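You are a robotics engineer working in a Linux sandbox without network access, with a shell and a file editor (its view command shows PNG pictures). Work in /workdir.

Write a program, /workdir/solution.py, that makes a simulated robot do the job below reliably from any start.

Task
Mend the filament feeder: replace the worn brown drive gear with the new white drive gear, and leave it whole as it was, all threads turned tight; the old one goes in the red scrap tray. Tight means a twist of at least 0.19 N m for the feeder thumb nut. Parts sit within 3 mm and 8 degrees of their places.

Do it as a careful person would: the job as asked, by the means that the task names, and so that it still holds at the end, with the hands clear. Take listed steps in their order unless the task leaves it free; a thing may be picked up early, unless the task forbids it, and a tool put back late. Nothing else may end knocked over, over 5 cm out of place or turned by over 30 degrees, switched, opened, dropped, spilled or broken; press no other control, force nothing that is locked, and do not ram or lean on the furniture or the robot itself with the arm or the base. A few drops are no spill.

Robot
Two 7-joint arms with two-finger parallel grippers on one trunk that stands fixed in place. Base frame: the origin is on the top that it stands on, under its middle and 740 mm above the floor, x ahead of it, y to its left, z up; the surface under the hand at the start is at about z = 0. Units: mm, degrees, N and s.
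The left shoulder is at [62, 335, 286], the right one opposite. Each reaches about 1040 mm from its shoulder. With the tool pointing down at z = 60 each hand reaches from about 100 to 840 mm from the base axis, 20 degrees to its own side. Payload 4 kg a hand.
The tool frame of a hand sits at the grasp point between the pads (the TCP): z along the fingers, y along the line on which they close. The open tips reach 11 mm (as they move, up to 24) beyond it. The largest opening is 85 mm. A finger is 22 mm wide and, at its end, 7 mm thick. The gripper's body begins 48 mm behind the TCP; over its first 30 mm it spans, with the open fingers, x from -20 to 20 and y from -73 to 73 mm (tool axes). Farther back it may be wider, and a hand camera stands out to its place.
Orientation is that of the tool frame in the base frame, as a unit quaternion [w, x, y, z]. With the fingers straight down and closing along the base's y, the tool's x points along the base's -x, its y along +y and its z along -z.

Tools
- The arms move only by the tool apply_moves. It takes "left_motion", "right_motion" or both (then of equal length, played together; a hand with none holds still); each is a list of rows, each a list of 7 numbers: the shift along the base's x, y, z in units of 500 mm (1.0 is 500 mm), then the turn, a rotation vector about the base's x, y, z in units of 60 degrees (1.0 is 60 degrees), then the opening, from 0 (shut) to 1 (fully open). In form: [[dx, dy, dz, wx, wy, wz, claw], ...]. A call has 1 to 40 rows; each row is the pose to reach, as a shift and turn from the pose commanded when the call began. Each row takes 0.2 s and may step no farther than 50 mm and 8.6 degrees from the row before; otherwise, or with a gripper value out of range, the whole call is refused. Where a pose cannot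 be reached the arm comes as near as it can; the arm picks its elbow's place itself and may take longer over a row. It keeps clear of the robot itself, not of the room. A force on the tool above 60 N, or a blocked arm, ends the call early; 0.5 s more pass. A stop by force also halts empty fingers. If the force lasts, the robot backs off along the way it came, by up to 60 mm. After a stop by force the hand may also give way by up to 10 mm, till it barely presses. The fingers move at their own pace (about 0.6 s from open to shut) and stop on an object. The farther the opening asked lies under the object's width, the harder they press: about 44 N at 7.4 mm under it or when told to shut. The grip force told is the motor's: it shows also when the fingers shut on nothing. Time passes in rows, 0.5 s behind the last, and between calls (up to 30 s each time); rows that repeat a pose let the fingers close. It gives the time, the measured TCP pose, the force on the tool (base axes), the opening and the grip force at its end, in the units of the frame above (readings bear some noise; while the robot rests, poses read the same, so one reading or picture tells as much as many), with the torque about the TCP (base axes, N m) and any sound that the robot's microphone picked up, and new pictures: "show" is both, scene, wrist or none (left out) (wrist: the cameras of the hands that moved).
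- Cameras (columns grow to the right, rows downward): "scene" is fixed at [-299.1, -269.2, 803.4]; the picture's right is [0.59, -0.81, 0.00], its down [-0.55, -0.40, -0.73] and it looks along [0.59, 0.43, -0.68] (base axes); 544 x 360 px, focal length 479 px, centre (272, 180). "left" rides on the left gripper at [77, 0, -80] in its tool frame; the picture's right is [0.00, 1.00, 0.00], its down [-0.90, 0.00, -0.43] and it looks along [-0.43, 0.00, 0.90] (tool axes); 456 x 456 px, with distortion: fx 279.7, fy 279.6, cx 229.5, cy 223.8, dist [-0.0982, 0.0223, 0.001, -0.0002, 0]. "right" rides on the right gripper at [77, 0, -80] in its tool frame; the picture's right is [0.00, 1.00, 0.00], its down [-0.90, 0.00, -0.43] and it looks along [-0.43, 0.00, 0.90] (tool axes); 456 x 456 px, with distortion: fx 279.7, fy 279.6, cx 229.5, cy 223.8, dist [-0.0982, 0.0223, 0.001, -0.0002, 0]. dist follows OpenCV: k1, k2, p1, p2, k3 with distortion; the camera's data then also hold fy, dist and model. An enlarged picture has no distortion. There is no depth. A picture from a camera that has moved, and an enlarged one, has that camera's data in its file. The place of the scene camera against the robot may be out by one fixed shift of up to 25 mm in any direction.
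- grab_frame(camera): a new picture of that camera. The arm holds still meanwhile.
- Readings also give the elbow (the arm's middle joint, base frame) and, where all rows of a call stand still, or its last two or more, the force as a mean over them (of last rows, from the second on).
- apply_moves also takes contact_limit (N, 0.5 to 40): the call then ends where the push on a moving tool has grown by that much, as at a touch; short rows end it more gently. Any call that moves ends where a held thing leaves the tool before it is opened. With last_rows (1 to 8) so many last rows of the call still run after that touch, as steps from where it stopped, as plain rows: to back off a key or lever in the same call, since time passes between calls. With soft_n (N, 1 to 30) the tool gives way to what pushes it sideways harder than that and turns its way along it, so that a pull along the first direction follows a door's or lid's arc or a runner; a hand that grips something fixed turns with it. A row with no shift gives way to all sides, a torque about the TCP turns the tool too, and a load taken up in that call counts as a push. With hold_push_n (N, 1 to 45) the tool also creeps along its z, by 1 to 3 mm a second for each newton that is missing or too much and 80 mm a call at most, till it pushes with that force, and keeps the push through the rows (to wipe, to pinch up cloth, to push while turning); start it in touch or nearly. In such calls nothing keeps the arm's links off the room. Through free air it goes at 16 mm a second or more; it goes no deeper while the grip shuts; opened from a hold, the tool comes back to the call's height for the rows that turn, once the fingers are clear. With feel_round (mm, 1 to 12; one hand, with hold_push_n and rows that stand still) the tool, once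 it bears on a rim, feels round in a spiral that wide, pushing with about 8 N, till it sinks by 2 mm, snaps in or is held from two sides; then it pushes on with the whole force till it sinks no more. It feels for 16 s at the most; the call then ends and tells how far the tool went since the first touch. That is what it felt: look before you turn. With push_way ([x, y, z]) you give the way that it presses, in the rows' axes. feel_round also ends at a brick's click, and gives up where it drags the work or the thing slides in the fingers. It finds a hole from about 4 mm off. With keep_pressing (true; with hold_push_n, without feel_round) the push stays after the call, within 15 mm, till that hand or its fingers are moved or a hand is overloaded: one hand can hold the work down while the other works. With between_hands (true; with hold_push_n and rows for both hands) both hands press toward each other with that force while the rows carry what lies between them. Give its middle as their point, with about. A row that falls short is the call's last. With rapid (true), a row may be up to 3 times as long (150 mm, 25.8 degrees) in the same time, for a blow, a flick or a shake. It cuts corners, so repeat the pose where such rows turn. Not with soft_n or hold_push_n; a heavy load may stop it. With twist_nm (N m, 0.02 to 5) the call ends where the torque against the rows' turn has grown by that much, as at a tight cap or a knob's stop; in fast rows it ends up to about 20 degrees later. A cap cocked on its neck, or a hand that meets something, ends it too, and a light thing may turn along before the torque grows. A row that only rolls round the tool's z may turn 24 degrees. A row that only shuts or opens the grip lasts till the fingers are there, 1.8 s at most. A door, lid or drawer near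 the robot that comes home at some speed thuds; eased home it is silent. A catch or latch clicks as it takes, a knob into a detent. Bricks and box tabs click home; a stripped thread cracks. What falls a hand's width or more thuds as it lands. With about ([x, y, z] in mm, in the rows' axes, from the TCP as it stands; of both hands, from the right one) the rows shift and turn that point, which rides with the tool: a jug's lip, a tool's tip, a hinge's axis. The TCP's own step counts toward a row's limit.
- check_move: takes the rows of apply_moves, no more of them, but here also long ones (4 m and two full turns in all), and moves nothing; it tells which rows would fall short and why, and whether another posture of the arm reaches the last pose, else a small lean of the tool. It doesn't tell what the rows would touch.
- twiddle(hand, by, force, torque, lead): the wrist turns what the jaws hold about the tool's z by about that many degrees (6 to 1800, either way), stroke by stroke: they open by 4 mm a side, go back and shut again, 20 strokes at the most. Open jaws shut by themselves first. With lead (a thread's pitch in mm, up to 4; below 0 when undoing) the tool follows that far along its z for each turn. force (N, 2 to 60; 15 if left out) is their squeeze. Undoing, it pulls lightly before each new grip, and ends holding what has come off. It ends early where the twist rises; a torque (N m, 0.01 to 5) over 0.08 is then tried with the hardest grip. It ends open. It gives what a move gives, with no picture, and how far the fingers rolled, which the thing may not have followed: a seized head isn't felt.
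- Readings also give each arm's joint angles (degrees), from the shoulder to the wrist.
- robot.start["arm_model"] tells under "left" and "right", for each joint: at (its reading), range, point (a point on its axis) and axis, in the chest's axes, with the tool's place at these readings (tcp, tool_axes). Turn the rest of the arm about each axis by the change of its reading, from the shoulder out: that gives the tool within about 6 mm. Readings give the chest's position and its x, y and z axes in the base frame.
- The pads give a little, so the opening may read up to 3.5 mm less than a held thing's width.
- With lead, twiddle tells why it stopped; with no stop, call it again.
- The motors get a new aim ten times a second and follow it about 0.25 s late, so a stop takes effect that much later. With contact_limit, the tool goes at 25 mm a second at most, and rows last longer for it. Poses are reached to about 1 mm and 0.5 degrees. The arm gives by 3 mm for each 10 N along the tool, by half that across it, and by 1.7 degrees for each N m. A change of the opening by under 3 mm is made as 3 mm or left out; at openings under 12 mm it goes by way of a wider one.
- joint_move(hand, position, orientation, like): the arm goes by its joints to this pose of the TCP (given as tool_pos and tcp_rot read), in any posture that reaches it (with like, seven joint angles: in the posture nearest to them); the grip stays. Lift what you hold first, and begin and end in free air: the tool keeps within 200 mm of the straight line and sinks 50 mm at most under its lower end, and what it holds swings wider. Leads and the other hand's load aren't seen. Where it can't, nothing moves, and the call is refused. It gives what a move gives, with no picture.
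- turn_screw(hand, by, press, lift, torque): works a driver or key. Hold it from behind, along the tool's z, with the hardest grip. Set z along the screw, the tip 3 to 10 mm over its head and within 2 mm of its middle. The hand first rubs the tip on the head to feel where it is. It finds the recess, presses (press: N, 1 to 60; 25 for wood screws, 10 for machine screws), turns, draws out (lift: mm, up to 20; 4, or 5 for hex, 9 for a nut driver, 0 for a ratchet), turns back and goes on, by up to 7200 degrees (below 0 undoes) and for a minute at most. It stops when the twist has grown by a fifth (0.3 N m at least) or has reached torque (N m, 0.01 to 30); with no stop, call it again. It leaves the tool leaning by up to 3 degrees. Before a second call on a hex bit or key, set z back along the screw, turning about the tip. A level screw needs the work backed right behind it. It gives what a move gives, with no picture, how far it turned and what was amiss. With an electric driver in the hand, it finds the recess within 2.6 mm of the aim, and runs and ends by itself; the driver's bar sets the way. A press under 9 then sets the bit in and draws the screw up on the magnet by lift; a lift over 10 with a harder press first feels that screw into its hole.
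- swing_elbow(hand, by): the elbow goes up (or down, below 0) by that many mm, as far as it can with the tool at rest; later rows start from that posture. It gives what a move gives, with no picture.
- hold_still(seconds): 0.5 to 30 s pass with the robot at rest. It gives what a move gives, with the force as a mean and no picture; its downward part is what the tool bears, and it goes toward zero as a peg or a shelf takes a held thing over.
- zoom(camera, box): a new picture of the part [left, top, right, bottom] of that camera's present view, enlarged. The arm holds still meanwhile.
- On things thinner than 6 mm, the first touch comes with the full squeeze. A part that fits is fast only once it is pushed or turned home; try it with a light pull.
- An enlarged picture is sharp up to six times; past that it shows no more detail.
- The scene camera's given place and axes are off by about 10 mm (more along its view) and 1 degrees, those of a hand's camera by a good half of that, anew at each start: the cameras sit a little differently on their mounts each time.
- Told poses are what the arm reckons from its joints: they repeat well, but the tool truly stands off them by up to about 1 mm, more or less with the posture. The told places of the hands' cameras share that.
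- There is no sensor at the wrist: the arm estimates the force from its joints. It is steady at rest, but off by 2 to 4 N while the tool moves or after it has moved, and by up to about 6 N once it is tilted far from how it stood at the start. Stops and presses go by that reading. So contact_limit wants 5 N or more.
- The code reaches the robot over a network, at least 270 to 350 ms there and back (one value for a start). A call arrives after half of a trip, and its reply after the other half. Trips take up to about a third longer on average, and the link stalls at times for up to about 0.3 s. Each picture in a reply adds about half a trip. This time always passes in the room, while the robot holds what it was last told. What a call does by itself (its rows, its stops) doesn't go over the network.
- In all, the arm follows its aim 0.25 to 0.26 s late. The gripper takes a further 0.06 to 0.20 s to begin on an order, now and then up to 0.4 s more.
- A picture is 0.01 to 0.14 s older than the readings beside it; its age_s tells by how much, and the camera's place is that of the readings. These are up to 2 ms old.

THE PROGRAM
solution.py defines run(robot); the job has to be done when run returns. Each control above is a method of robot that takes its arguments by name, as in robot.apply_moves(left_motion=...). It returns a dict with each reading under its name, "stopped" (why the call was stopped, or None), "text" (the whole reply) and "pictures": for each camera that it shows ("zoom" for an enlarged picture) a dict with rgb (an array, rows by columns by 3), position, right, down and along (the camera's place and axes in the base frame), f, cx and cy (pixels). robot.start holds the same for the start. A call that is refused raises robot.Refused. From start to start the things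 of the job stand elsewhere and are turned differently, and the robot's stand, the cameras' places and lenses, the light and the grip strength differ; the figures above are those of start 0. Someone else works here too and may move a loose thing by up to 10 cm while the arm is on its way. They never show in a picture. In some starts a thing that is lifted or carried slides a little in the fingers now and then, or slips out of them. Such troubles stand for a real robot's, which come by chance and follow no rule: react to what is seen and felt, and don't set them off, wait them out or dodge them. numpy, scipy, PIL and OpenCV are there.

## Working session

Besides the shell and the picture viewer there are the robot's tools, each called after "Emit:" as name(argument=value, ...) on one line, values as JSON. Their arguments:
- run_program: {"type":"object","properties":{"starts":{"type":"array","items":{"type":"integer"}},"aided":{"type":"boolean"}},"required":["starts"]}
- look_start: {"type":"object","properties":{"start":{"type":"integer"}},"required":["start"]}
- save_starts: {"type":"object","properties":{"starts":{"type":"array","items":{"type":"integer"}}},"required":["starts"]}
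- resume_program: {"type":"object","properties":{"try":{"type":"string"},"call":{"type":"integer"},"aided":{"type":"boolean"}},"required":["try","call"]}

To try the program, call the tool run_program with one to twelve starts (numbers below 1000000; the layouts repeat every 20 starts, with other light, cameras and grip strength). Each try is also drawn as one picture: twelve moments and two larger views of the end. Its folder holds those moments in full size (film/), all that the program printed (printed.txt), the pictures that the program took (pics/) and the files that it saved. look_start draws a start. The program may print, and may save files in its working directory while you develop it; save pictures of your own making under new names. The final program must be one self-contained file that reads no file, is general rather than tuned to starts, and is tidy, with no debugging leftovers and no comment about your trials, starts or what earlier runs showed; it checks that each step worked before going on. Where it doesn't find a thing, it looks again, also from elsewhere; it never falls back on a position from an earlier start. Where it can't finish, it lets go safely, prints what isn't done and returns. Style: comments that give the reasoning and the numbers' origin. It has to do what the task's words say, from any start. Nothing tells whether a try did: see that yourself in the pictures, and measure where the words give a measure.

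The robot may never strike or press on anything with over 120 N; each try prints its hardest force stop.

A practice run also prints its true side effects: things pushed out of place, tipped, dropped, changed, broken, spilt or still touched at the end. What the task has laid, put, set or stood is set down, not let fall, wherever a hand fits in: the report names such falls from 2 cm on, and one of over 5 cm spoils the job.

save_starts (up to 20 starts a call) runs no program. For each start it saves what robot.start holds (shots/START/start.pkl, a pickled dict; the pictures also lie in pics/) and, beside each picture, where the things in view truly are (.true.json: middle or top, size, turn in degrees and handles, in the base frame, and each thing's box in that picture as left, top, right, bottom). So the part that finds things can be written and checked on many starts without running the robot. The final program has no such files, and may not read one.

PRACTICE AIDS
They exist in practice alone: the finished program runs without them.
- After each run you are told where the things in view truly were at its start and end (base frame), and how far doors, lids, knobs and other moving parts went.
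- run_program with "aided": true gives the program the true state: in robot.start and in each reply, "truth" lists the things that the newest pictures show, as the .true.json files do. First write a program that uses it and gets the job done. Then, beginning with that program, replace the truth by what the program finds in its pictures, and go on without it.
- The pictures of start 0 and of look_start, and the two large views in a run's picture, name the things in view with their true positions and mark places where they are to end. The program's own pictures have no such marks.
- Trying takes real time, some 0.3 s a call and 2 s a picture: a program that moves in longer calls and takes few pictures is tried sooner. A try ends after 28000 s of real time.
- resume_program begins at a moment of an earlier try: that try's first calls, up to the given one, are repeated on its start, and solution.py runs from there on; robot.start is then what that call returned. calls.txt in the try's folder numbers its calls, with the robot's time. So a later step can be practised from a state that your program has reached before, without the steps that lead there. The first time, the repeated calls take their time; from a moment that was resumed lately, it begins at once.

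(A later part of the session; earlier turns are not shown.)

Emit:
run_program(starts=[166,168,170,171,172,173,175,176,178,179,181,184], aided=true)

```text
start 166: the program ran to its end; ended at 1734 s after 992 calls; force stops 0; side effects: none; picture: runs/028_start166/film.png
truly, at the start (base frame, mm): new white drive gear middle [151.0, 2.0, 16.0], turned -85.0 degrees; orange gear cover middle [235.0, 150.0, 80.0], turned -90.0 degrees; feeder thumb nut middle [235.0, 222.0, 86.0], turned -90.0 degrees; feeder thumb nut middle [235.0, 78.0, 86.0], turned -90.0 degrees; yellow feed wheel middle [235.0, 170.0, 94.0], turned -90.0 degrees; worn brown drive gear middle [235.0, 130.0, 50.0], turned -90.0 degrees; red scrap tray inside top [350.0, -250.0, 4.0], turned -90.0 degrees; leaflet middle [544.0, 133.0, 133.0], turned -74.0 degrees; gear peg middle [230.0, -50.0, 9.0], turned -90.0 degrees; red scrap tray middle [350.0, -250.0, 14.0], turned -90.0 degrees
truly, at the end (base frame, mm): new white drive gear middle [151.0, 2.0, 16.0], turned -85.0 degrees; orange gear cover middle [235.0, 150.0, 80.0], turned -90.0 degrees; feeder thumb nut middle [330.0, 23.0, 7.0], turned 33.0 degrees; feeder thumb nut middle [235.0, 78.0, 86.0], turned -90.0 degrees; yellow feed wheel middle [120.0, 160.0, 10.0], turned -90.0 degrees; worn brown drive gear middle [235.0, 130.0, 50.0], turned -90.0 degrees; red scrap tray inside top [350.0, -250.0, 4.0], turned -90.0 degrees; gear peg middle [230.0, -50.0, 9.0], turned -90.0 degrees; leaflet middle [544.0, 133.0, 133.0], turned -74.0 degrees; red scrap tray middle [350.0, -250.0, 14.0], turned -90.0 degrees
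Stopped: the thumb nut by the wheel was not found. Not done: take off the thumb nut by the wheel; take off the thumb nut by the gear; take off the gear cover; take off the thrust bearing; put the old gear in the tray; fit the white drive gear; fit the thrust bearing; fit the gear cover; fit the thumb nut by the gear; fit the thumb nut by the wheel; fit the feed wheel; see that the old gear is still in the tray; torque; torque.

start 168: the program ran to its end; ended at 1652 s after 648 calls; force stops 0; side effects: none; picture: runs/028_start168/film.png
truly, at the start (base frame, mm): new white drive gear middle [135.0, -169.0, 16.0], turned -161.0 degrees; orange gear cover middle [235.0, 100.0, 80.0], turned -90.0 degrees; feeder thumb nut middle [235.0, 172.0, 86.0], turned -90.0 degrees; feeder thumb nut middle [235.0, 28.0, 86.0], turned -90.0 degrees; yellow feed wheel middle [235.0, 120.0, 94.0], turned -90.0 degrees; worn brown drive gear middle [235.0, 80.0, 50.0], turned -90.0 degrees; red scrap tray inside top [350.0, -300.0, 4.0], turned -90.0 degrees; leaflet middle [528.0, 18.0, 133.0], turned -104.0 degrees; gear peg middle [230.0, -100.0, 9.0], turned -90.0 degrees; red scrap tray middle [350.0, -300.0, 14.0], turned -90.0 degrees
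truly, at the end (base frame, mm): new white drive gear middle [235.0, 80.0, 50.0], turned -131.0 degrees; orange gear cover middle [235.0, 100.0, 80.0], turned -90.0 degrees; feeder thumb nut middle [235.0, 172.0, 86.0], turned -113.0 degrees; feeder thumb nut middle [235.0, 28.0, 86.0], turned 70.0 degrees; yellow feed wheel middle [235.0, 120.0, 94.0], turned -92.0 degrees; worn brown drive gear middle [350.0, -301.0, 20.0], turned -91.0 degrees; red scrap tray inside top [350.0, -300.0, 4.0], turned -90.0 degrees; gear peg middle [230.0, -100.0, 9.0], turned -90.0 degrees; leaflet middle [528.0, 18.0, 133.0], turned -104.0 degrees
The feeder is mended and the old gear is in the scrap tray.

start 170: the program ran to its end; ended at 1732 s after 640 calls; force stops 0; side effects: none; picture: runs/028_start170/film.png
truly, at the start (base frame, mm): new white drive gear middle [105.0, 29.0, 16.0], turned 107.0 degrees; orange gear cover middle [235.0, 150.0, 80.0], turned -90.0 degrees; feeder thumb nut middle [235.0, 222.0, 86.0], turned -90.0 degrees; feeder thumb nut middle [235.0, 78.0, 86.0], turned -90.0 degrees; yellow feed wheel middle [235.0, 170.0, 94.0], turned -90.0 degrees; worn brown drive gear middle [235.0, 130.0, 50.0], turned -90.0 degrees; red scrap tray inside top [350.0, -250.0, 4.0], turned -90.0 degrees; leaflet middle [602.0, 94.0, 133.0], turned -95.0 degrees; gear peg middle [230.0, -50.0, 9.0], turned -90.0 degrees; red scrap tray middle [350.0, -250.0, 14.0], turned -90.0 degrees
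truly, at the end (base frame, mm): new white drive gear middle [235.0, 130.0, 50.0], turned -127.0 degrees; orange gear cover middle [236.0, 150.0, 80.0], turned -90.0 degrees; feeder thumb nut middle [235.0, 222.0, 86.0], turned -115.0 degrees; feeder thumb nut middle [235.0, 78.0, 86.0], turned 75.0 degrees; yellow feed wheel middle [235.0, 170.0, 94.0], turned -78.0 degrees; worn brown drive gear middle [351.0, -250.0, 20.0], turned -89.0 degrees; red scrap tray inside top [350.0, -250.0, 4.0], turned -90.0 degrees; gear peg middle [230.0, -50.0, 9.0], turned -90.0 degrees; leaflet middle [602.0, 94.0, 133.0], turned -95.0 degrees
The feeder is mended and the old gear is in the scrap tray.

start 171: the program ran to its end; ended at 1626 s after 650 calls; force stops 0; side effects: none; picture: runs/028_start171/film.png
truly, at the start (base frame, mm): new white drive gear middle [223.0, 36.0, 16.0], turned 82.0 degrees; orange gear cover middle [235.0, 150.0, 80.0], turned -90.0 degrees; feeder thumb nut middle [235.0, 222.0, 86.0], turned -90.0 degrees; feeder thumb nut middle [235.0, 78.0, 86.0], turned -90.0 degrees; yellow feed wheel middle [235.0, 170.0, 94.0], turned -90.0 degrees; worn brown drive gear middle [235.0, 130.0, 50.0], turned -90.0 degrees; red scrap tray inside top [350.0, -250.0, 4.0], turned -90.0 degrees; leaflet middle [593.0, 65.0, 133.0], turned -77.0 degrees; gear peg middle [230.0, -50.0, 9.0], turned -90.0 degrees; red scrap tray middle [350.0, -250.0, 14.0], turned -90.0 degrees
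truly, at the end (base frame, mm): new white drive gear middle [235.0, 129.0, 50.0], turned 81.0 degrees; orange gear cover middle [235.0, 150.0, 80.0], turned -90.0 degrees; feeder thumb nut middle [235.0, 222.0, 86.0], turned -113.0 degrees; feeder thumb nut middle [235.0, 78.0, 86.0], turned 79.0 degrees; yellow feed wheel middle [-2.0, 65.0, 10.0], turned 85.0 degrees; worn brown drive gear middle [351.0, -250.0, 20.0], turned -88.0 degrees; red scrap tray inside top [350.0, -250.0, 4.0], turned -90.0 degrees; gear peg middle [230.0, -50.0, 9.0], turned -90.0 degrees
Stopped: the hand has no room there or does not reach. Not done: fit the feed wheel; see that the old gear is still in the tray; torque; torque.

start 172: the program ran to its end; ended at 1603 s after 591 calls; force stops 0; side effects: none; picture: runs/028_start172/film.png
truly, at the start (base frame, mm): new white drive gear middle [75.0, 191.0, 16.0], turned 67.0 degrees; orange gear cover middle [185.0, 150.0, 80.0], turned -90.0 degrees; feeder thumb nut middle [185.0, 222.0, 86.0], turned -90.0 degrees; feeder thumb nut middle [185.0, 78.0, 86.0], turned -90.0 degrees; yellow feed wheel middle [185.0, 170.0, 94.0], turned -90.0 degrees; worn brown drive gear middle [185.0, 130.0, 50.0], turned -90.0 degrees; red scrap tray inside top [300.0, -250.0, 4.0], turned -90.0 degrees; leaflet middle [489.0, 179.0, 133.0], turned -98.0 degrees; gear peg middle [180.0, -50.0, 9.0], turned -90.0 degrees
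truly, at the end (base frame, mm): new white drive gear middle [185.0, 130.0, 50.0], turned 127.0 degrees; orange gear cover middle [185.0, 150.0, 80.0], turned -90.0 degrees; feeder thumb nut middle [185.0, 222.0, 86.0], turned -113.0 degrees; feeder thumb nut middle [185.0, 78.0, 86.0], turned 88.0 degrees; yellow feed wheel middle [185.0, 170.0, 94.0], turned -90.0 degrees; worn brown drive gear middle [300.0, -250.0, 20.0], turned -90.0 degrees; red scrap tray inside top [300.0, -250.0, 4.0], turned -90.0 degrees; gear peg middle [180.0, -50.0, 9.0], turned -90.0 degrees; leaflet middle [489.0, 179.0, 133.0], turned -98.0 degrees
The feeder is mended and the old gear is in the scrap tray.

start 173: the program ran to its end; ended at 1954 s after 2081 calls; force stops 0; side effects: none; picture: runs/028_start173/film.png
truly, at the start (base frame, mm): new white drive gear middle [107.0, 72.0, 16.0], turned -142.0 degrees; orange gear cover middle [235.0, 150.0, 80.0], turned -90.0 degrees; feeder thumb nut middle [235.0, 222.0, 86.0], turned -90.0 degrees; feeder thumb nut middle [235.0, 78.0, 86.0], turned -90.0 degrees; yellow feed wheel middle [235.0, 170.0, 94.0], turned -90.0 degrees; worn brown drive gear middle [235.0, 130.0, 50.0], turned -90.0 degrees; red scrap tray inside top [350.0, -250.0, 4.0], turned -90.0 degrees; leaflet middle [576.0, 273.0, 133.0], turned -83.0 degrees; red scrap tray middle [350.0, -250.0, 14.0], turned -90.0 degrees; gear peg middle [230.0, -50.0, 9.0], turned -90.0 degrees
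truly, at the end (base frame, mm): steel pinion middle [235.0, 171.0, 46.0], turned -72.0 degrees; new white drive gear middle [324.0, -48.0, 16.0], turned -21.0 degrees; thrust bearing middle [129.0, 171.0, 4.0], turned -90.0 degrees; orange gear cover middle [361.0, 52.0, 6.0], turned -90.0 degrees; feeder thumb nut middle [340.0, 242.0, 7.0], turned -89.0 degrees; feeder thumb nut middle [301.0, 3.0, 7.0], turned 89.0 degrees; yellow feed wheel middle [351.0, 172.0, 10.0], turned -90.0 degrees; worn brown drive gear middle [350.0, -250.0, 20.0], turned -90.0 degrees; red scrap tray inside top [350.0, -250.0, 4.0], turned -90.0 degrees; gear peg middle [230.0, -50.0, 9.0], turned -90.0 degrees; red scrap tray middle [350.0, -250.0, 14.0], turned -90.0 degrees
Stopped: the fingers did not get the white drive gear. Not done: fit the white drive gear; fit the thrust bearing; fit the gear cover; fit the thumb nut by the gear; fit the thumb nut by the wheel; fit the feed wheel; see that the old gear is still in the tray; torque; torque.

start 175: the program ran to its end; ended at 1689 s after 663 calls; force stops 1, the hardest at 67 N; side effects: none; picture: runs/028_start175/film.png
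truly, at the start (base frame, mm): new white drive gear middle [85.0, 112.0, 16.0], turned 77.0 degrees; orange gear cover middle [185.0, 200.0, 80.0], turned -90.0 degrees; feeder thumb nut middle [185.0, 272.0, 86.0], turned -90.0 degrees; feeder thumb nut middle [185.0, 128.0, 86.0], turned -90.0 degrees; yellow feed wheel middle [185.0, 220.0, 94.0], turned -90.0 degrees; worn brown drive gear middle [185.0, 180.0, 50.0], turned -90.0 degrees; red scrap tray inside top [300.0, -200.0, 4.0], turned -90.0 degrees; leaflet middle [486.0, 123.0, 133.0], turned -81.0 degrees; gear peg middle [180.0, 0.0, 9.0], turned -90.0 degrees; red scrap tray middle [300.0, -200.0, 14.0], turned -90.0 degrees
truly, at the end (base frame, mm): new white drive gear middle [185.0, 180.0, 50.0], turned 77.0 degrees; orange gear cover middle [185.0, 200.0, 80.0], turned -90.0 degrees; feeder thumb nut middle [185.0, 272.0, 86.0], turned 66.0 degrees; feeder thumb nut middle [185.0, 128.0, 86.0], turned 80.0 degrees; yellow feed wheel middle [185.0, 220.0, 94.0], turned -92.0 degrees; worn brown drive gear middle [300.0, -200.0, 20.0], turned -90.0 degrees; red scrap tray inside top [300.0, -200.0, 4.0], turned -90.0 degrees; gear peg middle [180.0, 0.0, 9.0], turned -90.0 degrees; leaflet middle [486.0, 123.0, 133.0], turned -81.0 degrees
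The feeder is mended and the old gear is in the scrap tray.

start 176: the program ran to its end; ended at 165 s after 281 calls; force stops 0; side effects: none; picture: runs/028_start176/film.png
truly, at the start (base frame, mm): new white drive gear middle [92.0, -124.0, 16.0], turned -34.0 degrees; orange gear cover middle [235.0, 50.0, 80.0], turned -90.0 degrees; feeder thumb nut middle [235.0, 122.0, 86.0], turned -90.0 degrees; feeder thumb nut middle [235.0, -22.0, 86.0], turned -90.0 degrees; yellow feed wheel middle [235.0, 70.0, 94.0], turned -90.0 degrees; worn brown drive gear middle [235.0, 30.0, 50.0], turned -90.0 degrees; red scrap tray inside top [350.0, -350.0, 4.0], turned -90.0 degrees; leaflet middle [578.0, 128.0, 133.0], turned -92.0 degrees; red scrap tray middle [350.0, -350.0, 14.0], turned -90.0 degrees; gear peg middle [230.0, -150.0, 9.0], turned -90.0 degrees
truly, at the end (base frame, mm): new white drive gear middle [92.0, -124.0, 16.0], turned -34.0 degrees; orange gear cover middle [235.0, 50.0, 80.0], turned -90.0 degrees; feeder thumb nut middle [235.0, 122.0, 86.0], turned -90.0 degrees; feeder thumb nut middle [235.0, -22.0, 86.0], turned -90.0 degrees; yellow feed wheel middle [235.0, 70.0, 94.0], turned -90.0 degrees; worn brown drive gear middle [235.0, 30.0, 50.0], turned -90.0 degrees; red scrap tray inside top [350.0, -350.0, 4.0], turned -90.0 degrees; red scrap tray middle [350.0, -350.0, 14.0], turned -90.0 degrees
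Stopped: the hand has no room there or does not reach. Not done: take off the feed wheel; take off the thumb nut by the wheel; take off the thumb nut by the gear; take off the gear cover; take off the thrust bearing; put the old gear in the tray; fit the white drive gear; fit the thrust bearing; fit the gear cover; fit the thumb nut by the gear; fit the thumb nut by the wheel; fit the feed wheel; see that the old gear is still in the tray; torque; torque.

start 178: the program ran to its end; ended at 1559 s after 595 calls; force stops 0; side effects: none; picture: runs/028_start178/film.png
truly, at the start (base frame, mm): steel pinion middle [185.0, 70.0, 46.0], turned -72.0 degrees; new white drive gear middle [257.0, -182.0, 16.0], turned 87.0 degrees; orange gear cover middle [185.0, 50.0, 80.0], turned -90.0 degrees; feeder thumb nut middle [185.0, 122.0, 86.0], turned -90.0 degrees; feeder thumb nut middle [185.0, -22.0, 86.0], turned -90.0 degrees; yellow feed wheel middle [185.0, 70.0, 94.0], turned -90.0 degrees; worn brown drive gear middle [185.0, 30.0, 50.0], turned -90.0 degrees; red scrap tray inside top [300.0, -350.0, 4.0], turned -90.0 degrees; leaflet middle [524.0, -56.0, 133.0], turned -78.0 degrees; red scrap tray middle [300.0, -350.0, 14.0], turned -90.0 degrees
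truly, at the end (base frame, mm): steel pinion middle [185.0, 70.0, 46.0], turned -70.0 degrees; new white drive gear middle [185.0, 30.0, 50.0], turned 87.0 degrees; orange gear cover middle [185.0, 50.0, 80.0], turned -90.0 degrees; feeder thumb nut middle [185.0, 122.0, 86.0], turned 50.0 degrees; feeder thumb nut middle [185.0, -22.0, 86.0], turned 86.0 degrees; yellow feed wheel middle [185.0, 70.0, 94.0], turned -90.0 degrees; worn brown drive gear middle [301.0, -350.0, 20.0], turned -90.0 degrees; red scrap tray inside top [300.0, -350.0, 4.0], turned -90.0 degrees; gear peg middle [180.0, -150.0, 9.0], turned -90.0 degrees; leaflet middle [524.0, -56.0, 133.0], turned -78.0 degrees
The feeder is mended and the old gear is in the scrap tray.

start 179: the program ran to its end; ended at 1557 s after 605 calls; force stops 0; side effects: none; picture: runs/028_start179/film.png
truly, at the start (base frame, mm): new white drive gear middle [314.0, 74.0, 16.0], turned -106.0 degrees; orange gear cover middle [185.0, 150.0, 80.0], turned -90.0 degrees; feeder thumb nut middle [185.0, 222.0, 86.0], turned -90.0 degrees; feeder thumb nut middle [185.0, 78.0, 86.0], turned -90.0 degrees; yellow feed wheel middle [185.0, 170.0, 94.0], turned -90.0 degrees; worn brown drive gear middle [185.0, 130.0, 50.0], turned -90.0 degrees; leaflet middle [583.0, 186.0, 133.0], turned -97.0 degrees; gear peg middle [180.0, -50.0, 9.0], turned -90.0 degrees; red scrap tray middle [300.0, -250.0, 14.0], turned -90.0 degrees
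truly, at the end (base frame, mm): new white drive gear middle [185.0, 130.0, 50.0], turned -106.0 degrees; orange gear cover middle [185.0, 150.0, 80.0], turned -90.0 degrees; feeder thumb nut middle [185.0, 222.0, 86.0], turned 70.0 degrees; feeder thumb nut middle [185.0, 78.0, 86.0], turned 73.0 degrees; yellow feed wheel middle [185.0, 170.0, 94.0], turned -89.0 degrees; worn brown drive gear middle [301.0, -250.0, 20.0], turned -90.0 degrees; red scrap tray inside top [300.0, -250.0, 4.0], turned -90.0 degrees; gear peg middle [180.0, -50.0, 9.0], turned -90.0 degrees
The feeder is mended and the old gear is in the scrap tray.

start 181: the program ran to its end; ended at 1735 s after 662 calls; force stops 0; side effects: none; picture: runs/028_start181/film.png
truly, at the start (base frame, mm): new white drive gear middle [304.0, 44.0, 16.0], turned -86.0 degrees; orange gear cover middle [185.0, 200.0, 80.0], turned -90.0 degrees; feeder thumb nut middle [185.0, 272.0, 86.0], turned -90.0 degrees; feeder thumb nut middle [185.0, 128.0, 86.0], turned -90.0 degrees; yellow feed wheel middle [185.0, 220.0, 94.0], turned -90.0 degrees; worn brown drive gear middle [185.0, 180.0, 50.0], turned -90.0 degrees; red scrap tray inside top [300.0, -200.0, 4.0], turned -90.0 degrees; leaflet middle [504.0, 150.0, 133.0], turned -97.0 degrees; gear peg middle [180.0, 0.0, 9.0], turned -90.0 degrees; red scrap tray middle [300.0, -200.0, 14.0], turned -90.0 degrees
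truly, at the end (base frame, mm): new white drive gear middle [185.0, 180.0, 50.0], turned -86.0 degrees; orange gear cover middle [185.0, 200.0, 80.0], turned -90.0 degrees; feeder thumb nut middle [185.0, 272.0, 86.0], turned -108.0 degrees; feeder thumb nut middle [185.0, 128.0, 86.0], turned 78.0 degrees; yellow feed wheel middle [185.0, 220.0, 94.0], turned -91.0 degrees; worn brown drive gear middle [300.0, -201.0, 20.0], turned -90.0 degrees; red scrap tray inside top [300.0, -200.0, 4.0], turned -90.0 degrees; gear peg middle [180.0, 0.0, 9.0], turned -90.0 degrees; leaflet middle [504.0, 150.0, 133.0], turned -97.0 degrees
The feeder is mended and the old gear is in the scrap tray.

start 184: the program ran to its end; ended at 1222 s after 567 calls; force stops 0; side effects: none; picture: runs/028_start184/film.png
truly, at the start (base frame, mm): new white drive gear middle [100.0, -126.0, 16.0], turned -144.0 degrees; orange gear cover middle [235.0, 50.0, 80.0], turned -90.0 degrees; feeder thumb nut middle [235.0, 122.0, 86.0], turned -90.0 degrees; feeder thumb nut middle [235.0, -22.0, 86.0], turned -90.0 degrees; yellow feed wheel middle [235.0, 70.0, 94.0], turned -90.0 degrees; worn brown drive gear middle [235.0, 30.0, 50.0], turned -90.0 degrees; red scrap tray inside top [350.0, -350.0, 4.0], turned -90.0 degrees; leaflet middle [630.0, -62.0, 133.0], turned -93.0 degrees; red scrap tray middle [350.0, -350.0, 14.0], turned -90.0 degrees; gear peg middle [230.0, -150.0, 9.0], turned -90.0 degrees
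truly, at the end (base frame, mm): steel pinion middle [235.0, 70.0, 46.0], turned -70.0 degrees; new white drive gear middle [235.0, 30.0, 50.0], turned -141.0 degrees; thrust bearing middle [252.0, 31.0, 67.0], turned -78.0 degrees; orange gear cover middle [132.0, 118.0, 6.0], turned -90.0 degrees; feeder thumb nut middle [231.0, 210.0, 7.0], turned -92.0 degrees; feeder thumb nut middle [311.0, -100.0, 7.0], turned 86.0 degrees; yellow feed wheel middle [351.0, 70.0, 10.0], turned -77.0 degrees; worn brown drive gear middle [350.0, -350.0, 20.0], turned -94.0 degrees; red scrap tray inside top [350.0, -350.0, 4.0], turned -90.0 degrees; gear peg middle [230.0, -150.0, 9.0], turned -90.0 degrees
Stopped: the hand has no room there or does not reach. Not done: fit the thrust bearing; fit the gear cover; fit the thumb nut by the gear; fit the thumb nut by the wheel; fit the feed wheel; see that the old gear is still in the tray; torque; torque.
```

```bash
cd /workdir/runs; grep -h BREAKAWAY 028_*/log.txt | cut -c1-90; for r in 028_*; do echo "== $r"; grep -E "TROUBLE" $r/log.txt | cut -c1-140 | head -4; done; echo; grep -n "STEP 2" -A45 028_start166/log.txt | cut -c1-220
```

```text
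 1584.4 c604 BREAKAWAY thumb nut by the wheel peak 0.36 grip 39 free [0.04, 0.04, 0.02, 0.
 1643.4 c642 BREAKAWAY thumb nut by the gear peak 0.26 grip 38 free [0.07, 0.08, 0.1, 0.11
 1665.6 c597 BREAKAWAY thumb nut by the wheel peak 0.30 grip 49 free [-0.01, -0.08, -0.08,
 1724.2 c634 BREAKAWAY thumb nut by the gear peak 0.26 grip 49 free [-0.02, -0.01, -0.05, 
 1535.9 c548 BREAKAWAY thumb nut by the wheel peak 0.34 grip 50 free [-0.19, -0.22, -0.2, 
 1595.5 c585 BREAKAWAY thumb nut by the gear peak 0.11 grip 50 free [-0.19, -0.23, -0.18, 
 1625.5 c620 BREAKAWAY thumb nut by the wheel peak 0.19 grip 42 free [-0.28, -0.28, -0.26,
 1681.4 c657 BREAKAWAY thumb nut by the gear peak 0.17 grip 42 free [-0.22, -0.21, -0.27, 
 1493.1 c552 BREAKAWAY thumb nut by the wheel peak 0.15 grip 41 free [0.2, 0.21, 0.08, 0.0
 1551.6 c589 BREAKAWAY thumb nut by the gear peak 0.17 grip 40 free [0.18, 0.17, 0.24, 0.2
 1493.3 c562 BREAKAWAY thumb nut by the wheel peak 0.17 grip 40 free [0.1, 0.11, 0.2, 0.2,
 1550.1 c599 BREAKAWAY thumb nut by the gear peak 0.35 grip 41 free [0.11, 0.1, -0.04, 0.1
 1662.0 c617 BREAKAWAY thumb nut by the wheel peak 0.30 grip 49 free [0.37, 0.37, 0.35, 0.
 1726.3 c656 BREAKAWAY thumb nut by the gear peak 0.27 grip 49 free [0.37, 0.35, 0.34, 0.3
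== 028_start166
  363.2 c118     TROUBLE stopped in row 3 (right hand): the held thing left the tool; the commanded pose is now the measured one
  430.8 c160     TROUBLE the right hand stays 25 mm and 1 degrees short of its aim
  654.7 c291         TROUBLE the hand has no room there or does not reach
  654.7 c291         TROUBLE the hand has no room there or does not reach
== 028_start168
  861.4 c354     TROUBLE stopped in row 2 (right hand): the held thing left the tool; the commanded pose is now the measured one
== 028_start170
  882.9 c347     TROUBLE stopped in row 2 (right hand): the held thing left the tool; the commanded pose is now the measured one
== 028_start171
   99.9 c077     TROUBLE stopped in row 5 (right hand): the held thing left the tool; the commanded pose is now the measured one
 1439.4 c502     TROUBLE stopped in row 4 (right hand): the held thing left the tool; the commanded pose is now the measured one
 1457.8 c524         TROUBLE the hand has no room there or does not reach
 1457.8 c524   TROUBLE the hand has no room there or does not reach
== 028_start172
  882.6 c341   TROUBLE the fingers did not get the gear cover
== 028_start173
  798.7 c288   TROUBLE the fingers did not get the white drive gear
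  839.9 c316     TROUBLE stopped in row 6 (right hand): the held thing left the tool; the commanded pose is now the measured one
  840.8 c317   TROUBLE stopped in row 1 (right hand): the held thing left the tool; the commanded pose is now the measured one
  912.4 c365         TROUBLE the hand has no room there or does not reach
== 028_start175
  908.9 c381   TROUBLE the fingers did not get the thumb nut by the gear
 1526.7 c551     TROUBLE stopped in row 11 (right hand): the force on the tool passed its limit at 67 N (the readings are from after the sto
== 028_start176
   81.4 c095     TROUBLE the hand has no room there or does not reach
  106.0 c126     TROUBLE the hand has no room there or does not reach
  106.0 c148     TROUBLE the hand has no room there or does not reach
  106.0 c170     TROUBLE the hand has no room there or does not reach
== 028_start178
== 028_start179
== 028_start181
  849.9 c333     TROUBLE the right hand stays 3 mm and 0 degrees short of its aim
== 028_start184
  628.6 c179     TROUBLE the thumb nut by the gear does not sit in the fingers as it should
  939.4 c412     TROUBLE stopped in row 1 (right hand): the held thing left the tool; the commanded pose is now the measured one
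 1018.5 c456   TROUBLE the fingers did not get the thrust bearing
 1019.6 c457   TROUBLE stopped in row 3 (right hand): the held thing left the tool; the commanded pose is now the measured one

40:  115.8 c088 STEP 2
41-  115.8 c088 take_off thumb nut by the wheel
42-  115.8 c088   locate thumb nut by the wheel
43-  119.0 c091     = travel ([234.96, 223.01, 165.0] 89.95 0.00) J [78.0, 44.0, 12.0, 69.0, -9.0, 69.0, 24.0]
44-  120.3 c093     = accept True thumb nut by the wheel m0.64 mid [234.96, 223.01, 86.0] R(h92.2 t0.0) TRUE [([235.0, 222.0, 86.0], -90.0, 0), ([235.0, 78.0, 86.0], -90.0, 0)]
45-  122.9 c095   = travel ([234.96, 223.01, 107.0] 89.95 0) J [78.0, 46.0, 12.0, 72.0, -9.0, 64.0, 24.0]
46-  128.3 c099   = measure_hold True thumb nut by the wheel [0.58] mid [0.32, 0.0, 20.8] lean -0.7 w 25.0 F 47 m0 -9.01 TRUEHOLD [-0.9, -0.2, 20.8] tilt 0
47-  128.3 c099   = grip post [235.22, 223.13, 0.0]
48-  204.4 c100   twiddle {'hand': 'right', 'by': -1800, 'force': 15, 'lead': -1.0} [235.2, 222.1, 108.9] w 37.8 F [-0.3, -0.8, 0.2] T [0.36, -0.09, -0.19] ['fingers rolled: -890.0']
49-  207.3 c103   = accept True thumb nut by the wheel m0.68 mid [235.22, 223.13, 88.86] R(h99.1 t0.0) TRUE [([235.0, 222.0, 88.0], 79.0, 0), ([235.0, 78.0, 86.0], -90.0, 0)]
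50-  278.6 c105   twiddle {'hand': 'right', 'by': -1800, 'force': 15, 'lead': -1.0} [235.1, 221.8, 112.8] w 37.8 F [0.4, 0.2, 0.0] T [0.05, 0.07, -0.15] ['fingers rolled: -720.0']
51-  281.3 c108   = accept True thumb nut by the wheel m0.70 mid [235.22, 223.13, 90.47] R(h97.5 t0.0) TRUE [([235.0, 222.0, 90.0], 77.0, 0), ([235.0, 78.0, 86.0], -90.0, 0)]
52-  350.5 c110   twiddle {'hand': 'right', 'by': -1800, 'force': 15, 'lead': -1.0} [235.6, 222.2, 118.4] w 25.0 F [0.7, 0.6, -0.7] T [-0.2, 0.06, -0.25] ['fingers rolled: -720.0', 'stopped: it has come off its thread an
53-  350.5 c110   lift
54-  352.8 c113     = measure_hold True thumb nut by the wheel [0.68] mid [0.32, -0.0, 20.35] lean -0.2 w 25.0 F 46 m0 -9.73 TRUEHOLD [0.0, 0.6, 21.1] tilt 0
55-  352.8 c113   set_down .
56-  355.5 c114     swing_elbow [235.4, 222.2, 120.1] [61.3, 48.6, -22.4, 71.0, 18.7, 64.4, 173.7]
57-  363.2 c118     apply_moves {} [220.4, 309.8, 124.2] w 0.0 F [0.2, -0.5, 0.2] T [0.22, -0.06, -0.08] ['heard: thud', 'stopped in row 3 (right hand): the held thing left the tool; the commanded pose is now the measure
58-  363.2 c118     TROUBLE stopped in row 3 (right hand): the held thing left the tool; the commanded pose is now the measured one
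59-  363.2 c118 free_hand
60-  364.6 c119 take_off thumb nut by the wheel
61-  364.6 c119   locate thumb nut by the wheel
62-  366.4 c121     = travel ([219.9, 292.45, 250.3] 89.95 0.00) J [79.0, 52.0, 13.0, 36.0, -11.0, 93.0, 18.0]
63-  366.4 c122     = whole [219.1, 293.1, 251.0] [79.0, 52.0, 13.0, 36.0, -11.0, 93.0, 18.0]
64-  371.5 c124     = travel ([205.58, 319.38, 250.3] -30.05 0.00) J [83.0, 58.0, 30.0, 25.0, -26.0, 100.0, -101.0]
65-  371.5 c125     = whole [206.6, 319.0, 250.0] [83.0, 58.0, 30.0, 25.0, -26.0, 100.0, -101.0]
66-  371.5 c125     search thumb nut by the wheel . . [220.52, 310.05, 0.0]
67-  371.5 c125       see_lying thumb nut by the wheel [212.0, 340.0, 0.0]
68-  376.6 c127         = travel ([211.39, 329.84, 95.9] 89.95 0.00) J [80.0, 62.0, 11.0, 43.0, -10.0, 76.0, 17.0]
69-  383.0 c131         = travel ([203.51, 345.61, 95.9] -30.05 0.00) J [86.0, 66.0, 31.0, 36.0, -28.0, 82.0, -98.0]
70-  384.3 c134         check: right hand would fall short: row 3, 4, 5, 6, 7, 8, 9 (row 3: joint 4 at its end (1 is at the shoulder); short by 10.0 mm and 28.0 degrees; no clear posture reac
71-  384.3 c135         check: right hand would fall short: row 3, 4, 5, 6, 7, 8 (row 3: joint 4 at its end (1 is at the shoulder); short by 12.0 mm and 31.0 degrees; no clear posture reaches
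72-  384.3 c136         check: right hand would fall short: row 3, 4, 5, 6, 7, 8, 9, 10 (row 3: joint 4 at its end (1 is at the shoulder); short by 8.0 mm and 23.0 degrees; no clear posture r
73-  397.0 c141         = travel ([222.16, 339.39, 95.9] 179.95 0.00) J [82.0, 65.0, 23.0, 36.0, -21.0, 81.0, 111.0]
74-  398.3 c143         any_pose 5.7s near [212.0, 340.0, 7.0]
75-  398.3 c143         = accept True thumb nut by the wheel m0.42 mid [211.96, 339.45, 7.0] R(h-0.8 t180.0)
76-  408.3 c147   = travel ([216.66, 339.45, 26.61] 179.95 -12) J [76.0, 72.0, 16.0, 31.0, -27.0, 84.0, 114.0]
77-  413.8 c151   = measure_hold True thumb nut by the wheel [0.31, 0.31] mid [-0.19, -0.0, 19.99] lean -194.0 w 25.0 F 47 m0 -10.26 TRUEHOLD [0.1, -0.2, 20.0] tilt 180
78-  413.8 c151   = grip post [235.22, 223.13, 0.0]
79-  413.8 c151   lift
80-  418.6 c154     = measure_hold True thumb nut by the wheel [0.37, 0.37] mid [-0.04, -0.0, 19.32] lean -190.9 w 25.0 F 47 m0 -10.53 TRUEHOLD [0.4, -0.3, 20.3] tilt 180
81-  418.6 c154   set_down .
82-  430.8 c160     TROUBLE the right hand stays 25 mm and 1 degrees short of its aim
83-  430.8 c160 free_hand
84-  432.6 c161   set_down .
85-  439.4 c164     swing_elbow [332.8, 12.2, 117.2] [68.6, 31.9, 25.4, 104.8, -18.2, 47.4, 55.7]
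```

```bash
cd /workdir/runs; grep -v "check:" 028_start176/log.txt | cut -c1-220 | head -70; grep "check:" 028_start176/log.txt | cut -c1-220 | sed -n '1,6p;30,34p'
```

```text
    0.0 c000 STEP 0
    0.0 c000 get_ready
    5.5 c002   survey False
    7.0 c003     swing_elbow [425.3, -173.9, 338.6] [-8.2, 16.1, -41.7, 86.1, 10.7, 81.9, 146.1]
    9.5 c006     = whole [340.5, -380.7, 330.8] [-34.0, -3.0, -22.0, 105.0, -1.0, 78.0, 142.0]
   13.4 c010     = whole [310.0, -159.9, 330.2] [-10.0, 0.0, -43.0, 102.0, -0.0, 78.0, 137.0]
   16.3 c013     = whole [270.2, 39.6, 329.4] [26.0, 24.0, -52.0, 82.0, 18.0, 84.0, 103.0]
   19.0 c014     swing_elbow [270.1, 38.9, 330.1] [46.4, 17.1, -18.9, 83.0, 5.5, 81.0, 114.8]
   21.9 c017     = whole [240.7, 225.4, 330.7] [66.0, 41.0, -17.0, 43.0, 11.0, 97.0, 103.0]
   29.5 c021     = whole [380.1, 160.2, 330.1] [62.0, 40.0, 15.0, 44.0, -10.0, 97.0, -32.0]
   32.4 c024     = whole [409.0, -80.5, 329.2] [49.0, 16.0, 18.0, 84.0, -5.0, 81.0, -20.0]
   35.9 c027     = whole [420.6, -328.9, 330.5] [29.0, 8.0, 34.0, 95.0, -4.0, 79.0, 5.0]
   43.1 c030   = travel ([230.74, 51.1, 250.0] 87.51 0.00) J [65.0, 18.0, -0.0, 95.0, 0.0, 67.0, 21.0]
   46.7 c034   = travel ([232.92, 101.05, 175.0] 77.51 0.00) J [68.0, 29.0, 1.0, 94.0, -0.0, 57.0, 10.0]
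   51.6 c038   = travel ([232.92, 101.05, 175.0] 7.51 0.00) J [81.0, 29.0, 19.0, 95.0, -10.0, 58.0, -51.0]
   56.6 c042   = travel ([230.74, 51.1, 175.0] -62.49 0.00) J [93.0, 26.0, 38.0, 105.0, -19.0, 56.0, -109.0]
   60.2 c046   = travel ([230.74, 51.1, 250.0] -62.49 0.00) J [95.0, 21.0, 40.0, 96.0, -14.0, 68.0, -114.0]
   65.2 c050   = travel ([228.57, 1.15, 175.0] 7.51 0.00) J [82.0, 19.0, 24.0, 112.0, -10.0, 51.0, -45.0]
   70.6 c054   = travel ([228.57, 1.15, 175.0] 97.51 0.00) J [66.0, 18.0, 4.0, 112.0, -2.0, 50.0, 36.0]
   71.9 c056   = calibrate True mount [-2.0, -0.64, 11.27, 0.27, 0.0, 0.6] feeder [234.35, 50.75, 0.0] 89.98
   71.9 c056   search white drive gear . .
   80.1 c064     = travel ([-7.15, 30.79, 342.2] 149.98 0.00) J [88.0, 8.0, -15.0, 91.0, 2.0, 81.0, 47.0]
   81.4 c066     = accept False white drive gear m0.04 mid [-64.79, 78.07, 16.0] R(h0.3 t0.0) TRUE [([92.0, -124.0, 16.0], -34.0, 0)]
   81.4 c095     TROUBLE the hand has no room there or does not reach
   94.6 c097     = travel ([99.47, -199.5, 342.2] 89.98 0.00) J [71.0, -25.0, -1.0, 118.0, -0.0, 87.0, 19.0]
   95.9 c099     = accept True white drive gear m0.62 mid [91.61, -122.84, 16.0] R(h1.6 t0.0) TRUE [([92.0, -124.0, 16.0], -34.0, 0)]
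   95.9 c099   search scrap tray . .
  100.4 c101     = travel ([389.02, -371.13, 178.2] 149.98 0.00) J [115.0, -48.0, 86.0, 119.0, 50.0, 74.0, 100.0]
  101.7 c103     = accept True scrap tray m0.61 mid [349.39, -349.38, 14.0] R(h-90.0 t0.0) TRUE [([350.0, -350.0, 14.0], -90.0, 0)]
  101.7 c103 STEP 1
  101.7 c103 take_off feed wheel
  101.7 c103   locate feed wheel
  106.0 c104     swing_elbow [389.6, -371.1, 178.6] [154.4, -13.5, 162.7, 118.6, 5.5, 48.8, 155.1]
  106.0 c126     TROUBLE the hand has no room there or does not reach
  106.0 c126 free_hand
  106.0 c126 take_off feed wheel
  106.0 c126   locate feed wheel
  106.0 c148     TROUBLE the hand has no room there or does not reach
  106.0 c148 free_hand
  106.0 c148 take_off feed wheel
  106.0 c148   locate feed wheel
  106.0 c170     TROUBLE the hand has no room there or does not reach
  106.0 c170 free_hand
  106.0 c170 take_off feed wheel
  106.0 c170   locate feed wheel
  106.0 c192     TROUBLE the hand has no room there or does not reach
  106.0 c192 free_hand
  106.0 c192 take_off feed wheel
  106.0 c192   locate feed wheel
  106.0 c214     TROUBLE the hand has no room there or does not reach
  106.0 c214 free_hand
  106.0 c214 take_off feed wheel
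  106.0 c214   locate feed wheel
  106.0 c236     TROUBLE the hand has no room there or does not reach
  106.0 c236 free_hand
  106.0 c236 take_off feed wheel
  106.0 c236   locate feed wheel
  106.0 c258     TROUBLE the hand has no room there or does not reach
  106.0 c258 free_hand
  106.0 c258 take_off feed wheel
  106.0 c258   locate feed wheel
  106.0 c280     TROUBLE the hand has no room there or does not reach
  106.0 c280 free_hand
  164.5 c281 end
   71.9 c057     check: right hand would fall short: row 4, 5, 6 (row 4: the arm would meet the robot's body; short by 102.0 mm and 3.0 degrees; no clear posture reaches the last pose 
   71.9 c058     check: right hand would fall short: row 3, 4, 5, 6 (row 3: the arm would meet the robot's body; short by 25.0 mm and 3.0 degrees; no clear posture reaches the last pos
   71.9 c059     check: right hand would fall short: row 3, 4, 5 (row 3: the arm would meet the robot's body; short by 47.0 mm and 4.0 degrees; no clear posture reaches the last pose f
   71.9 c060     check: right hand would fall short: row 4, 5, 6 (row 4: the arm would meet the robot's body; short by 125.0 mm and 22.0 degrees; no clear posture reaches the last pose
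   81.4 c067     check: right hand would fall short: row 2, 3, 4, 5 (row 2: the arm would meet the robot's body; short by 98.0 mm and 29.0 degrees; another posture of the arm reaches t
   81.4 c068     check: right hand would fall short: row 2, 3, 4, 5 (row 2: the arm would meet the robot's body; short by 102.0 mm and 44.0 degrees; another posture of the arm reaches 
   81.4 c092     check: right hand would fall short: row 2, 3, 4, 5 (row 2: the arm would meet the robot's body; short by 80.0 mm and 13.0 degrees; another posture of the arm reaches t
   81.4 c093     check: right hand would fall short: row 2, 3, 4, 5, 6 (row 2: the arm would meet the robot's body; short by 68.0 mm and 40.0 degrees; another posture of the arm reache
   81.4 c094     check: right hand would fall short: row 2, 3, 4, 5, 6, 7 (row 2: the arm would meet the robot's body; short by 46.0 mm and 37.0 degrees; another posture of the arm rea
   81.4 c095     check: right hand would fall short: row 2, 3, 4, 5, 6, 7 (row 2: the arm would meet the robot's body; short by 39.0 mm and 44.0 degrees; no clear posture reaches the l
  106.0 c105     check: right hand would fall short: row 4, 5, 6, 7 (row 4: joint 1 at its end (1 is at the shoulder); short by 17.0 mm and 2.0 degrees; another posture of the arm reac
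```

```bash
cd /workdir/runs; for r in 028_start172 028_start175 028_start178 028_start179 028_start168; do echo == $r; grep BREAKAWAY $r/log.txt | cut -c14-; grep "twiddle {'hand': 'right', 'by': 90" $r/log.txt | sed -E "s/.*'by': ([0-9]+).*'torque': ([0-9.]+)\} (.*)/\1 \2 \3/" | cut -c1-250; done; cat 028_start172/calls.txt | tail -5; ls 028_start172
```

```text
== 028_start172
BREAKAWAY thumb nut by the wheel peak 0.34 grip 50 free [-0.19, -0.22, -0.2, -0.19, -0.2, -0.17, -0.16, -0.13, -0.12, -0.08, -0.09, -0.1, -0.11, -0.12] held [-0.16, -0.07, -0.2, -0.46, -0.04, -0.38, -0.06, -0.27, -0.18, -0.12, -0.29, -0.2, -0.21, -0.13]
BREAKAWAY thumb nut by the gear peak 0.11 grip 50 free [-0.19, -0.23, -0.18, -0.17, -0.22, -0.25, -0.27, -0.24, -0.26, -0.22, -0.16, -0.14, -0.1, -0.1] held [0.09, -0.14, 0.06, -0.22, -0.32, -0.01, -0.06, 0.1, -0.28, 0.13, 0.05, -0.32, -0.19, -0.33]
900 0.3 [185.2, 78.2, 109.8] w 37.7 F [-0.1, -1.1, -0.4] T [0.12, 0.15, -0.13] ['fingers rolled: 900.0']
900 0.3 [185.0, 77.9, 108.1] w 37.7 F [0.6, -0.8, -0.5] T [-0.02, 0.3, -0.11] ['fingers rolled: 900.0']
900 0.3 [184.4, 78.2, 107.7] w 37.7 F [0.7, -0.8, 0.0] T [0.08, 0.06, -0.07] ['fingers rolled: 352.0', 'stopped: the twist at the wrist rose to the torque asked for']
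90 0.45 [185.0, 77.6, 107.7] w 37.4 F [0.3, -1.1, -0.7] T [0.28, 0.17, -0.18] ['fingers rolled: 17.0', 'stopped: the twist at the wrist rose to the torque asked for']
900 0.3 [184.5, 221.7, 111.3] w 37.7 F [1.3, -0.9, -0.9] T [0.02, 0.3, -0.13] ['fingers rolled: 900.0']
900 0.3 [185.0, 221.8, 108.4] w 37.7 F [0.6, -0.8, -1.2] T [0.27, 0.31, -0.24] ['fingers rolled: 900.0']
900 0.3 [184.7, 222.1, 107.3] w 37.4 F [0.7, -1.1, -0.5] T [0.21, 0.07, -0.19] ['fingers rolled: 332.0', 'stopped: the twist at the wrist rose to the torque asked for']
90 0.45 [185.1, 221.1, 107.3] w 36.3 F [1.4, -1.3, -0.5] T [0.13, 0.28, -0.2] ['fingers rolled: 17.0', 'stopped: the twist at the wrist rose to the torque asked for']
== 028_start175
BREAKAWAY thumb nut by the wheel peak 0.19 grip 42 free [-0.28, -0.28, -0.26, -0.17, -0.17, -0.18, -0.18, -0.18, -0.22, -0.16, -0.16, -0.16, -0.15, -0.16] held [-0.11, -0.3, -0.17, -0.36, -0.28, -0.28, -0.29, -0.1, -0.33, -0.17, 0.01, 0.05, -0.36, -0.23]
BREAKAWAY thumb nut by the gear peak 0.17 grip 42 free [-0.22, -0.21, -0.27, -0.19, -0.16, -0.24, -0.25, -0.23, -0.3, -0.3, -0.35, -0.31, -0.36, -0.28] held [-0.46, -0.46, -0.46, -0.06, -0.03, -0.24, -0.03, -0.19, -0.34, -0.36, -0.37, -0.23, -0.22, -0.03]
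900 0.3 [184.8, 127.7, 111.4] w 37.6 F [-1.4, 0.9, -0.6] T [-0.24, -0.47, -0.22] ['fingers rolled: 900.0']
900 0.3 [185.2, 128.9, 109.1] w 37.6 F [-0.1, 0.1, -1.3] T [0.14, -0.14, -0.18] ['fingers rolled: 900.0']
900 0.3 [184.4, 128.4, 107.1] w 37.2 F [-1.1, -0.1, 0.6] T [0.06, -0.18, -0.26] ['fingers rolled: 342.0', 'stopped: the twist at the wrist rose to the torque asked for']
90 0.45 [184.9, 128.2, 107.1] w 36.4 F [-1.9, -0.6, 1.3] T [-0.02, -0.37, 0.03] ['fingers rolled: 17.0', 'stopped: the twist at the wrist rose to the torque asked for']
900 0.3 [185.4, 271.9, 110.3] w 37.6 F [-1.3, -1.4, 1.4] T [0.13, -0.25, -0.06] ['fingers rolled: 900.0']
900 0.3 [185.4, 272.2, 108.8] w 37.6 F [-0.9, 0.9, -0.5] T [-0.29, -0.08, 0.04] ['fingers rolled: 900.0']
900 0.3 [184.8, 272.3, 108.5] w 37.2 F [-0.3, 0.5, -0.4] T [-0.18, -0.18, -0.03] ['fingers rolled: 332.0', 'stopped: the twist at the wrist rose to the torque asked for']
90 0.45 [184.9, 272.4, 106.4] w 36.8 F [-0.5, 0.0, -1.8] T [-0.1, -0.17, -0.24] ['fingers rolled: 90.0']
900 0.3 [185.1, 272.5, 107.6] w 37.6 F [-1.7, 0.1, -0.1] T [-0.12, -0.43, -0.16] ['fingers rolled: 1.0', 'stopped: the twist at the wrist rose to the torque asked for']
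90 0.45 [185.2, 272.8, 106.8] w 36.4 F [-0.4, -1.5, -0.7] T [0.23, -0.14, -0.08] ['fingers rolled: 90.0']
== 028_start178
BREAKAWAY thumb nut by the wheel peak 0.15 grip 41 free [0.2, 0.21, 0.08, 0.03, 0.02, -0.02, 0.03, -0.03, -0.02, -0.03, 0.0, 0.07, 0.0, 0.04] held [0.11, 0.09, 0.24, 0.03, 0.25, 0.12, 0.33, 0.05, 0.22, 0.02, -0.09, -0.15, -0.12, 0.29]
BREAKAWAY thumb nut by the gear peak 0.17 grip 40 free [0.18, 0.17, 0.24, 0.21, 0.11, 0.1, 0.1, 0.05, 0.08, 0.03, 0.03, 0.03, 0.06, 0.11] held [0.23, -0.09, 0.15, 0.22, 0.16, 0.15, -0.1, 0.06, -0.08, -0.08, 0.26, -0.08, 0.0, -0.04]
900 0.3 [184.8, -21.5, 110.9] w 37.6 F [-0.4, -0.5, 0.4] T [0.09, 0.03, -0.01] ['fingers rolled: 900.0']
900 0.3 [184.8, -21.7, 109.7] w 37.6 F [-0.3, -0.3, -0.5] T [-0.13, 0.02, -0.06] ['fingers rolled: 770.0']
900 0.3 [184.3, -21.7, 107.2] w 37.3 F [0.0, 0.8, -0.6] T [-0.11, 0.21, 0.04] ['fingers rolled: 476.0', 'stopped: the twist at the wrist rose to the torque asked for']
90 0.45 [185.0, -22.2, 106.9] w 36.4 F [-0.5, 0.6, 0.1] T [-0.15, 0.11, -0.01] ['fingers rolled: 1.0', 'stopped: the twist at the wrist rose to the torque asked for']
900 0.3 [184.3, 121.7, 112.7] w 37.6 F [-0.9, -0.1, -0.2] T [0.06, 0.03, 0.12] ['fingers rolled: 900.0']
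900 0.3 [184.6, 121.9, 108.7] w 37.6 F [-0.8, -0.7, -0.9] T [0.09, 0.21, -0.02] ['fingers rolled: 750.0']
900 0.3 [185.0, 122.1, 106.8] w 37.6 F [-0.9, -0.8, 0.1] T [0.09, 0.15, 0.06] ['fingers rolled: 501.0', 'stopped: the twist at the wrist rose to the torque asked for']
90 0.45 [184.7, 121.7, 108.1] w 37.6 F [-1.9, -0.3, -0.8] T [-0.04, -0.2, -0.08] ['fingers rolled: 1.0', 'stopped: the twist at the wrist rose to the torque asked for']
== 028_start179
BREAKAWAY thumb nut by the wheel peak 0.17 grip 40 free [0.1, 0.11, 0.2, 0.2, -0.03, 0.01, 0.06, -0.12, -0.12, -0.09, 0.0, -0.08, -0.03, -0.03] held [0.2, 0.0, -0.1, -0.01, -0.16, 0.02, 0.05, 0.02, 0.17, 0.07, 0.18, -0.11, -0.2, 0.05]
BREAKAWAY thumb nut by the gear peak 0.35 grip 41 free [0.11, 0.1, -0.04, 0.16, 0.26, 0.28, 0.15, 0.08, 0.03, 0.14, 0.16, 0.16, 0.03, -0.01] held [0.09, 0.24, 0.14, 0.15, -0.11, 0.34, 0.11, 0.17, 0.18, 0.23, -0.14, -0.1, 0.04, -0.21]
900 0.3 [185.1, 77.9, 110.9] w 37.6 F [-0.2, -0.7, 1.7] T [0.13, 0.11, 0.04] ['fingers rolled: 900.0']
900 0.3 [185.1, 78.4, 109.0] w 37.6 F [-0.9, -0.6, 0.5] T [0.11, -0.11, 0.0] ['fingers rolled: 900.0']
900 0.3 [185.5, 77.9, 107.3] w 36.8 F [0.2, 0.4, 1.0] T [-0.2, 0.16, 0.03] ['fingers rolled: 352.0', 'stopped: the twist at the wrist rose to the torque asked for']
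90 0.45 [185.0, 77.7, 106.6] w 37.6 F [-1.4, 0.3, 1.6] T [-0.06, -0.26, -0.06] ['fingers rolled: 19.0', 'stopped: the twist at the wrist rose to the torque asked for']
900 0.3 [185.2, 222.4, 111.1] w 37.6 F [0.8, -1.5, 1.9] T [0.27, 0.09, -0.03] ['fingers rolled: 900.0']
900 0.3 [185.4, 221.9, 107.8] w 37.6 F [0.0, 0.3, 0.7] T [0.08, -0.01, -0.11] ['fingers rolled: 900.0']
900 0.3 [184.9, 222.3, 107.2] w 37.6 F [1.2, -0.6, 0.8] T [0.26, 0.26, 0.01] ['fingers rolled: 332.0', 'stopped: the twist at the wrist rose to the torque asked for']
90 0.45 [185.5, 221.2, 107.3] w 36.5 F [0.7, -0.2, 1.0] T [-0.05, 0.1, -0.05] ['fingers rolled: 16.0', 'stopped: the twist at the wrist rose to the torque asked for']
== 028_start168
BREAKAWAY thumb nut by the wheel peak 0.36 grip 39 free [0.04, 0.04, 0.02, 0.03, -0.02, -0.01, 0.0, 0.01, 0.01, 0.01, 0.05, 0.04, 0.01, -0.01] held [0.13, -0.21, -0.24, -0.19, -0.01, -0.25, -0.07, -0.07, -0.1, 0.01, -0.35, -0.19, -0.11, -0.2]
BREAKAWAY thumb nut by the gear peak 0.26 grip 38 free [0.07, 0.08, 0.1, 0.11, 0.14, 0.13, 0.11, 0.12, 0.07, 0.06, 0.08, 0.07, 0.07, 0.09] held [-0.04, -0.1, 0.07, -0.06, 0.26, -0.03, 0.05, -0.17, -0.09, -0.09, 0.06, 0.19, -0.01, -0.06]
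900 0.3 [235.2, 27.0, 111.6] w 37.5 F [-1.3, 1.4, 0.5] T [-0.16, -0.14, 0.04] ['fingers rolled: 900.0']
900 0.3 [234.8, 27.3, 110.3] w 37.5 F [-1.2, 1.9, 0.6] T [-0.23, -0.17, -0.15] ['fingers rolled: 770.0']
900 0.3 [235.4, 27.3, 108.5] w 37.2 F [-0.6, 0.5, -0.9] T [0.0, -0.08, -0.03] ['fingers rolled: 476.0', 'stopped: the twist at the wrist rose to the torque asked for']
90 0.45 [234.8, 27.7, 107.5] w 36.3 F [-1.6, 0.1, -0.8] T [-0.05, -0.15, 0.03] ['fingers rolled: 90.0']
900 0.3 [235.3, 28.0, 107.0] w 36.9 F [-1.6, 1.1, -1.4] T [-0.04, -0.16, 0.03] ['fingers rolled: 22.0', 'stopped: the twist at the wrist rose to the torque asked for']
90 0.45 [234.6, 28.2, 106.7] w 37.5 F [-1.5, 1.4, -0.1] T [-0.12, -0.17, 0.07] ['fingers rolled: 90.0']
900 0.3 [235.3, 171.8, 111.0] w 37.5 F [-1.2, -0.5, -1.0] T [0.09, -0.09, -0.05] ['fingers rolled: 900.0']
900 0.3 [235.4, 172.1, 109.4] w 37.5 F [-0.9, 0.6, 0.6] T [-0.09, -0.07, -0.01] ['fingers rolled: 750.0']
900 0.3 [235.5, 171.2, 108.9] w 37.2 F [-2.1, 0.7, 0.4] T [-0.18, -0.28, -0.08] ['fingers rolled: 502.0', 'stopped: the twist at the wrist rose to the torque asked for']
90 0.45 [234.7, 172.4, 107.3] w 36.9 F [-1.1, 1.4, 0.4] T [-0.1, -0.22, 0.02] ['fingers rolled: 17.0', 'stopped: the twist at the wrist rose to the torque asked for']
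587 1598.5 s hold_still
588 1598.9 s zoom
589 1600.4 s apply_moves
590 1601.7 s apply_moves
591 1603.2 s apply_moves
any.pkl
calls.txt
film
film.png
log.txt
pics
pics.pkl
printed.txt
solution.py
states.pkl
```

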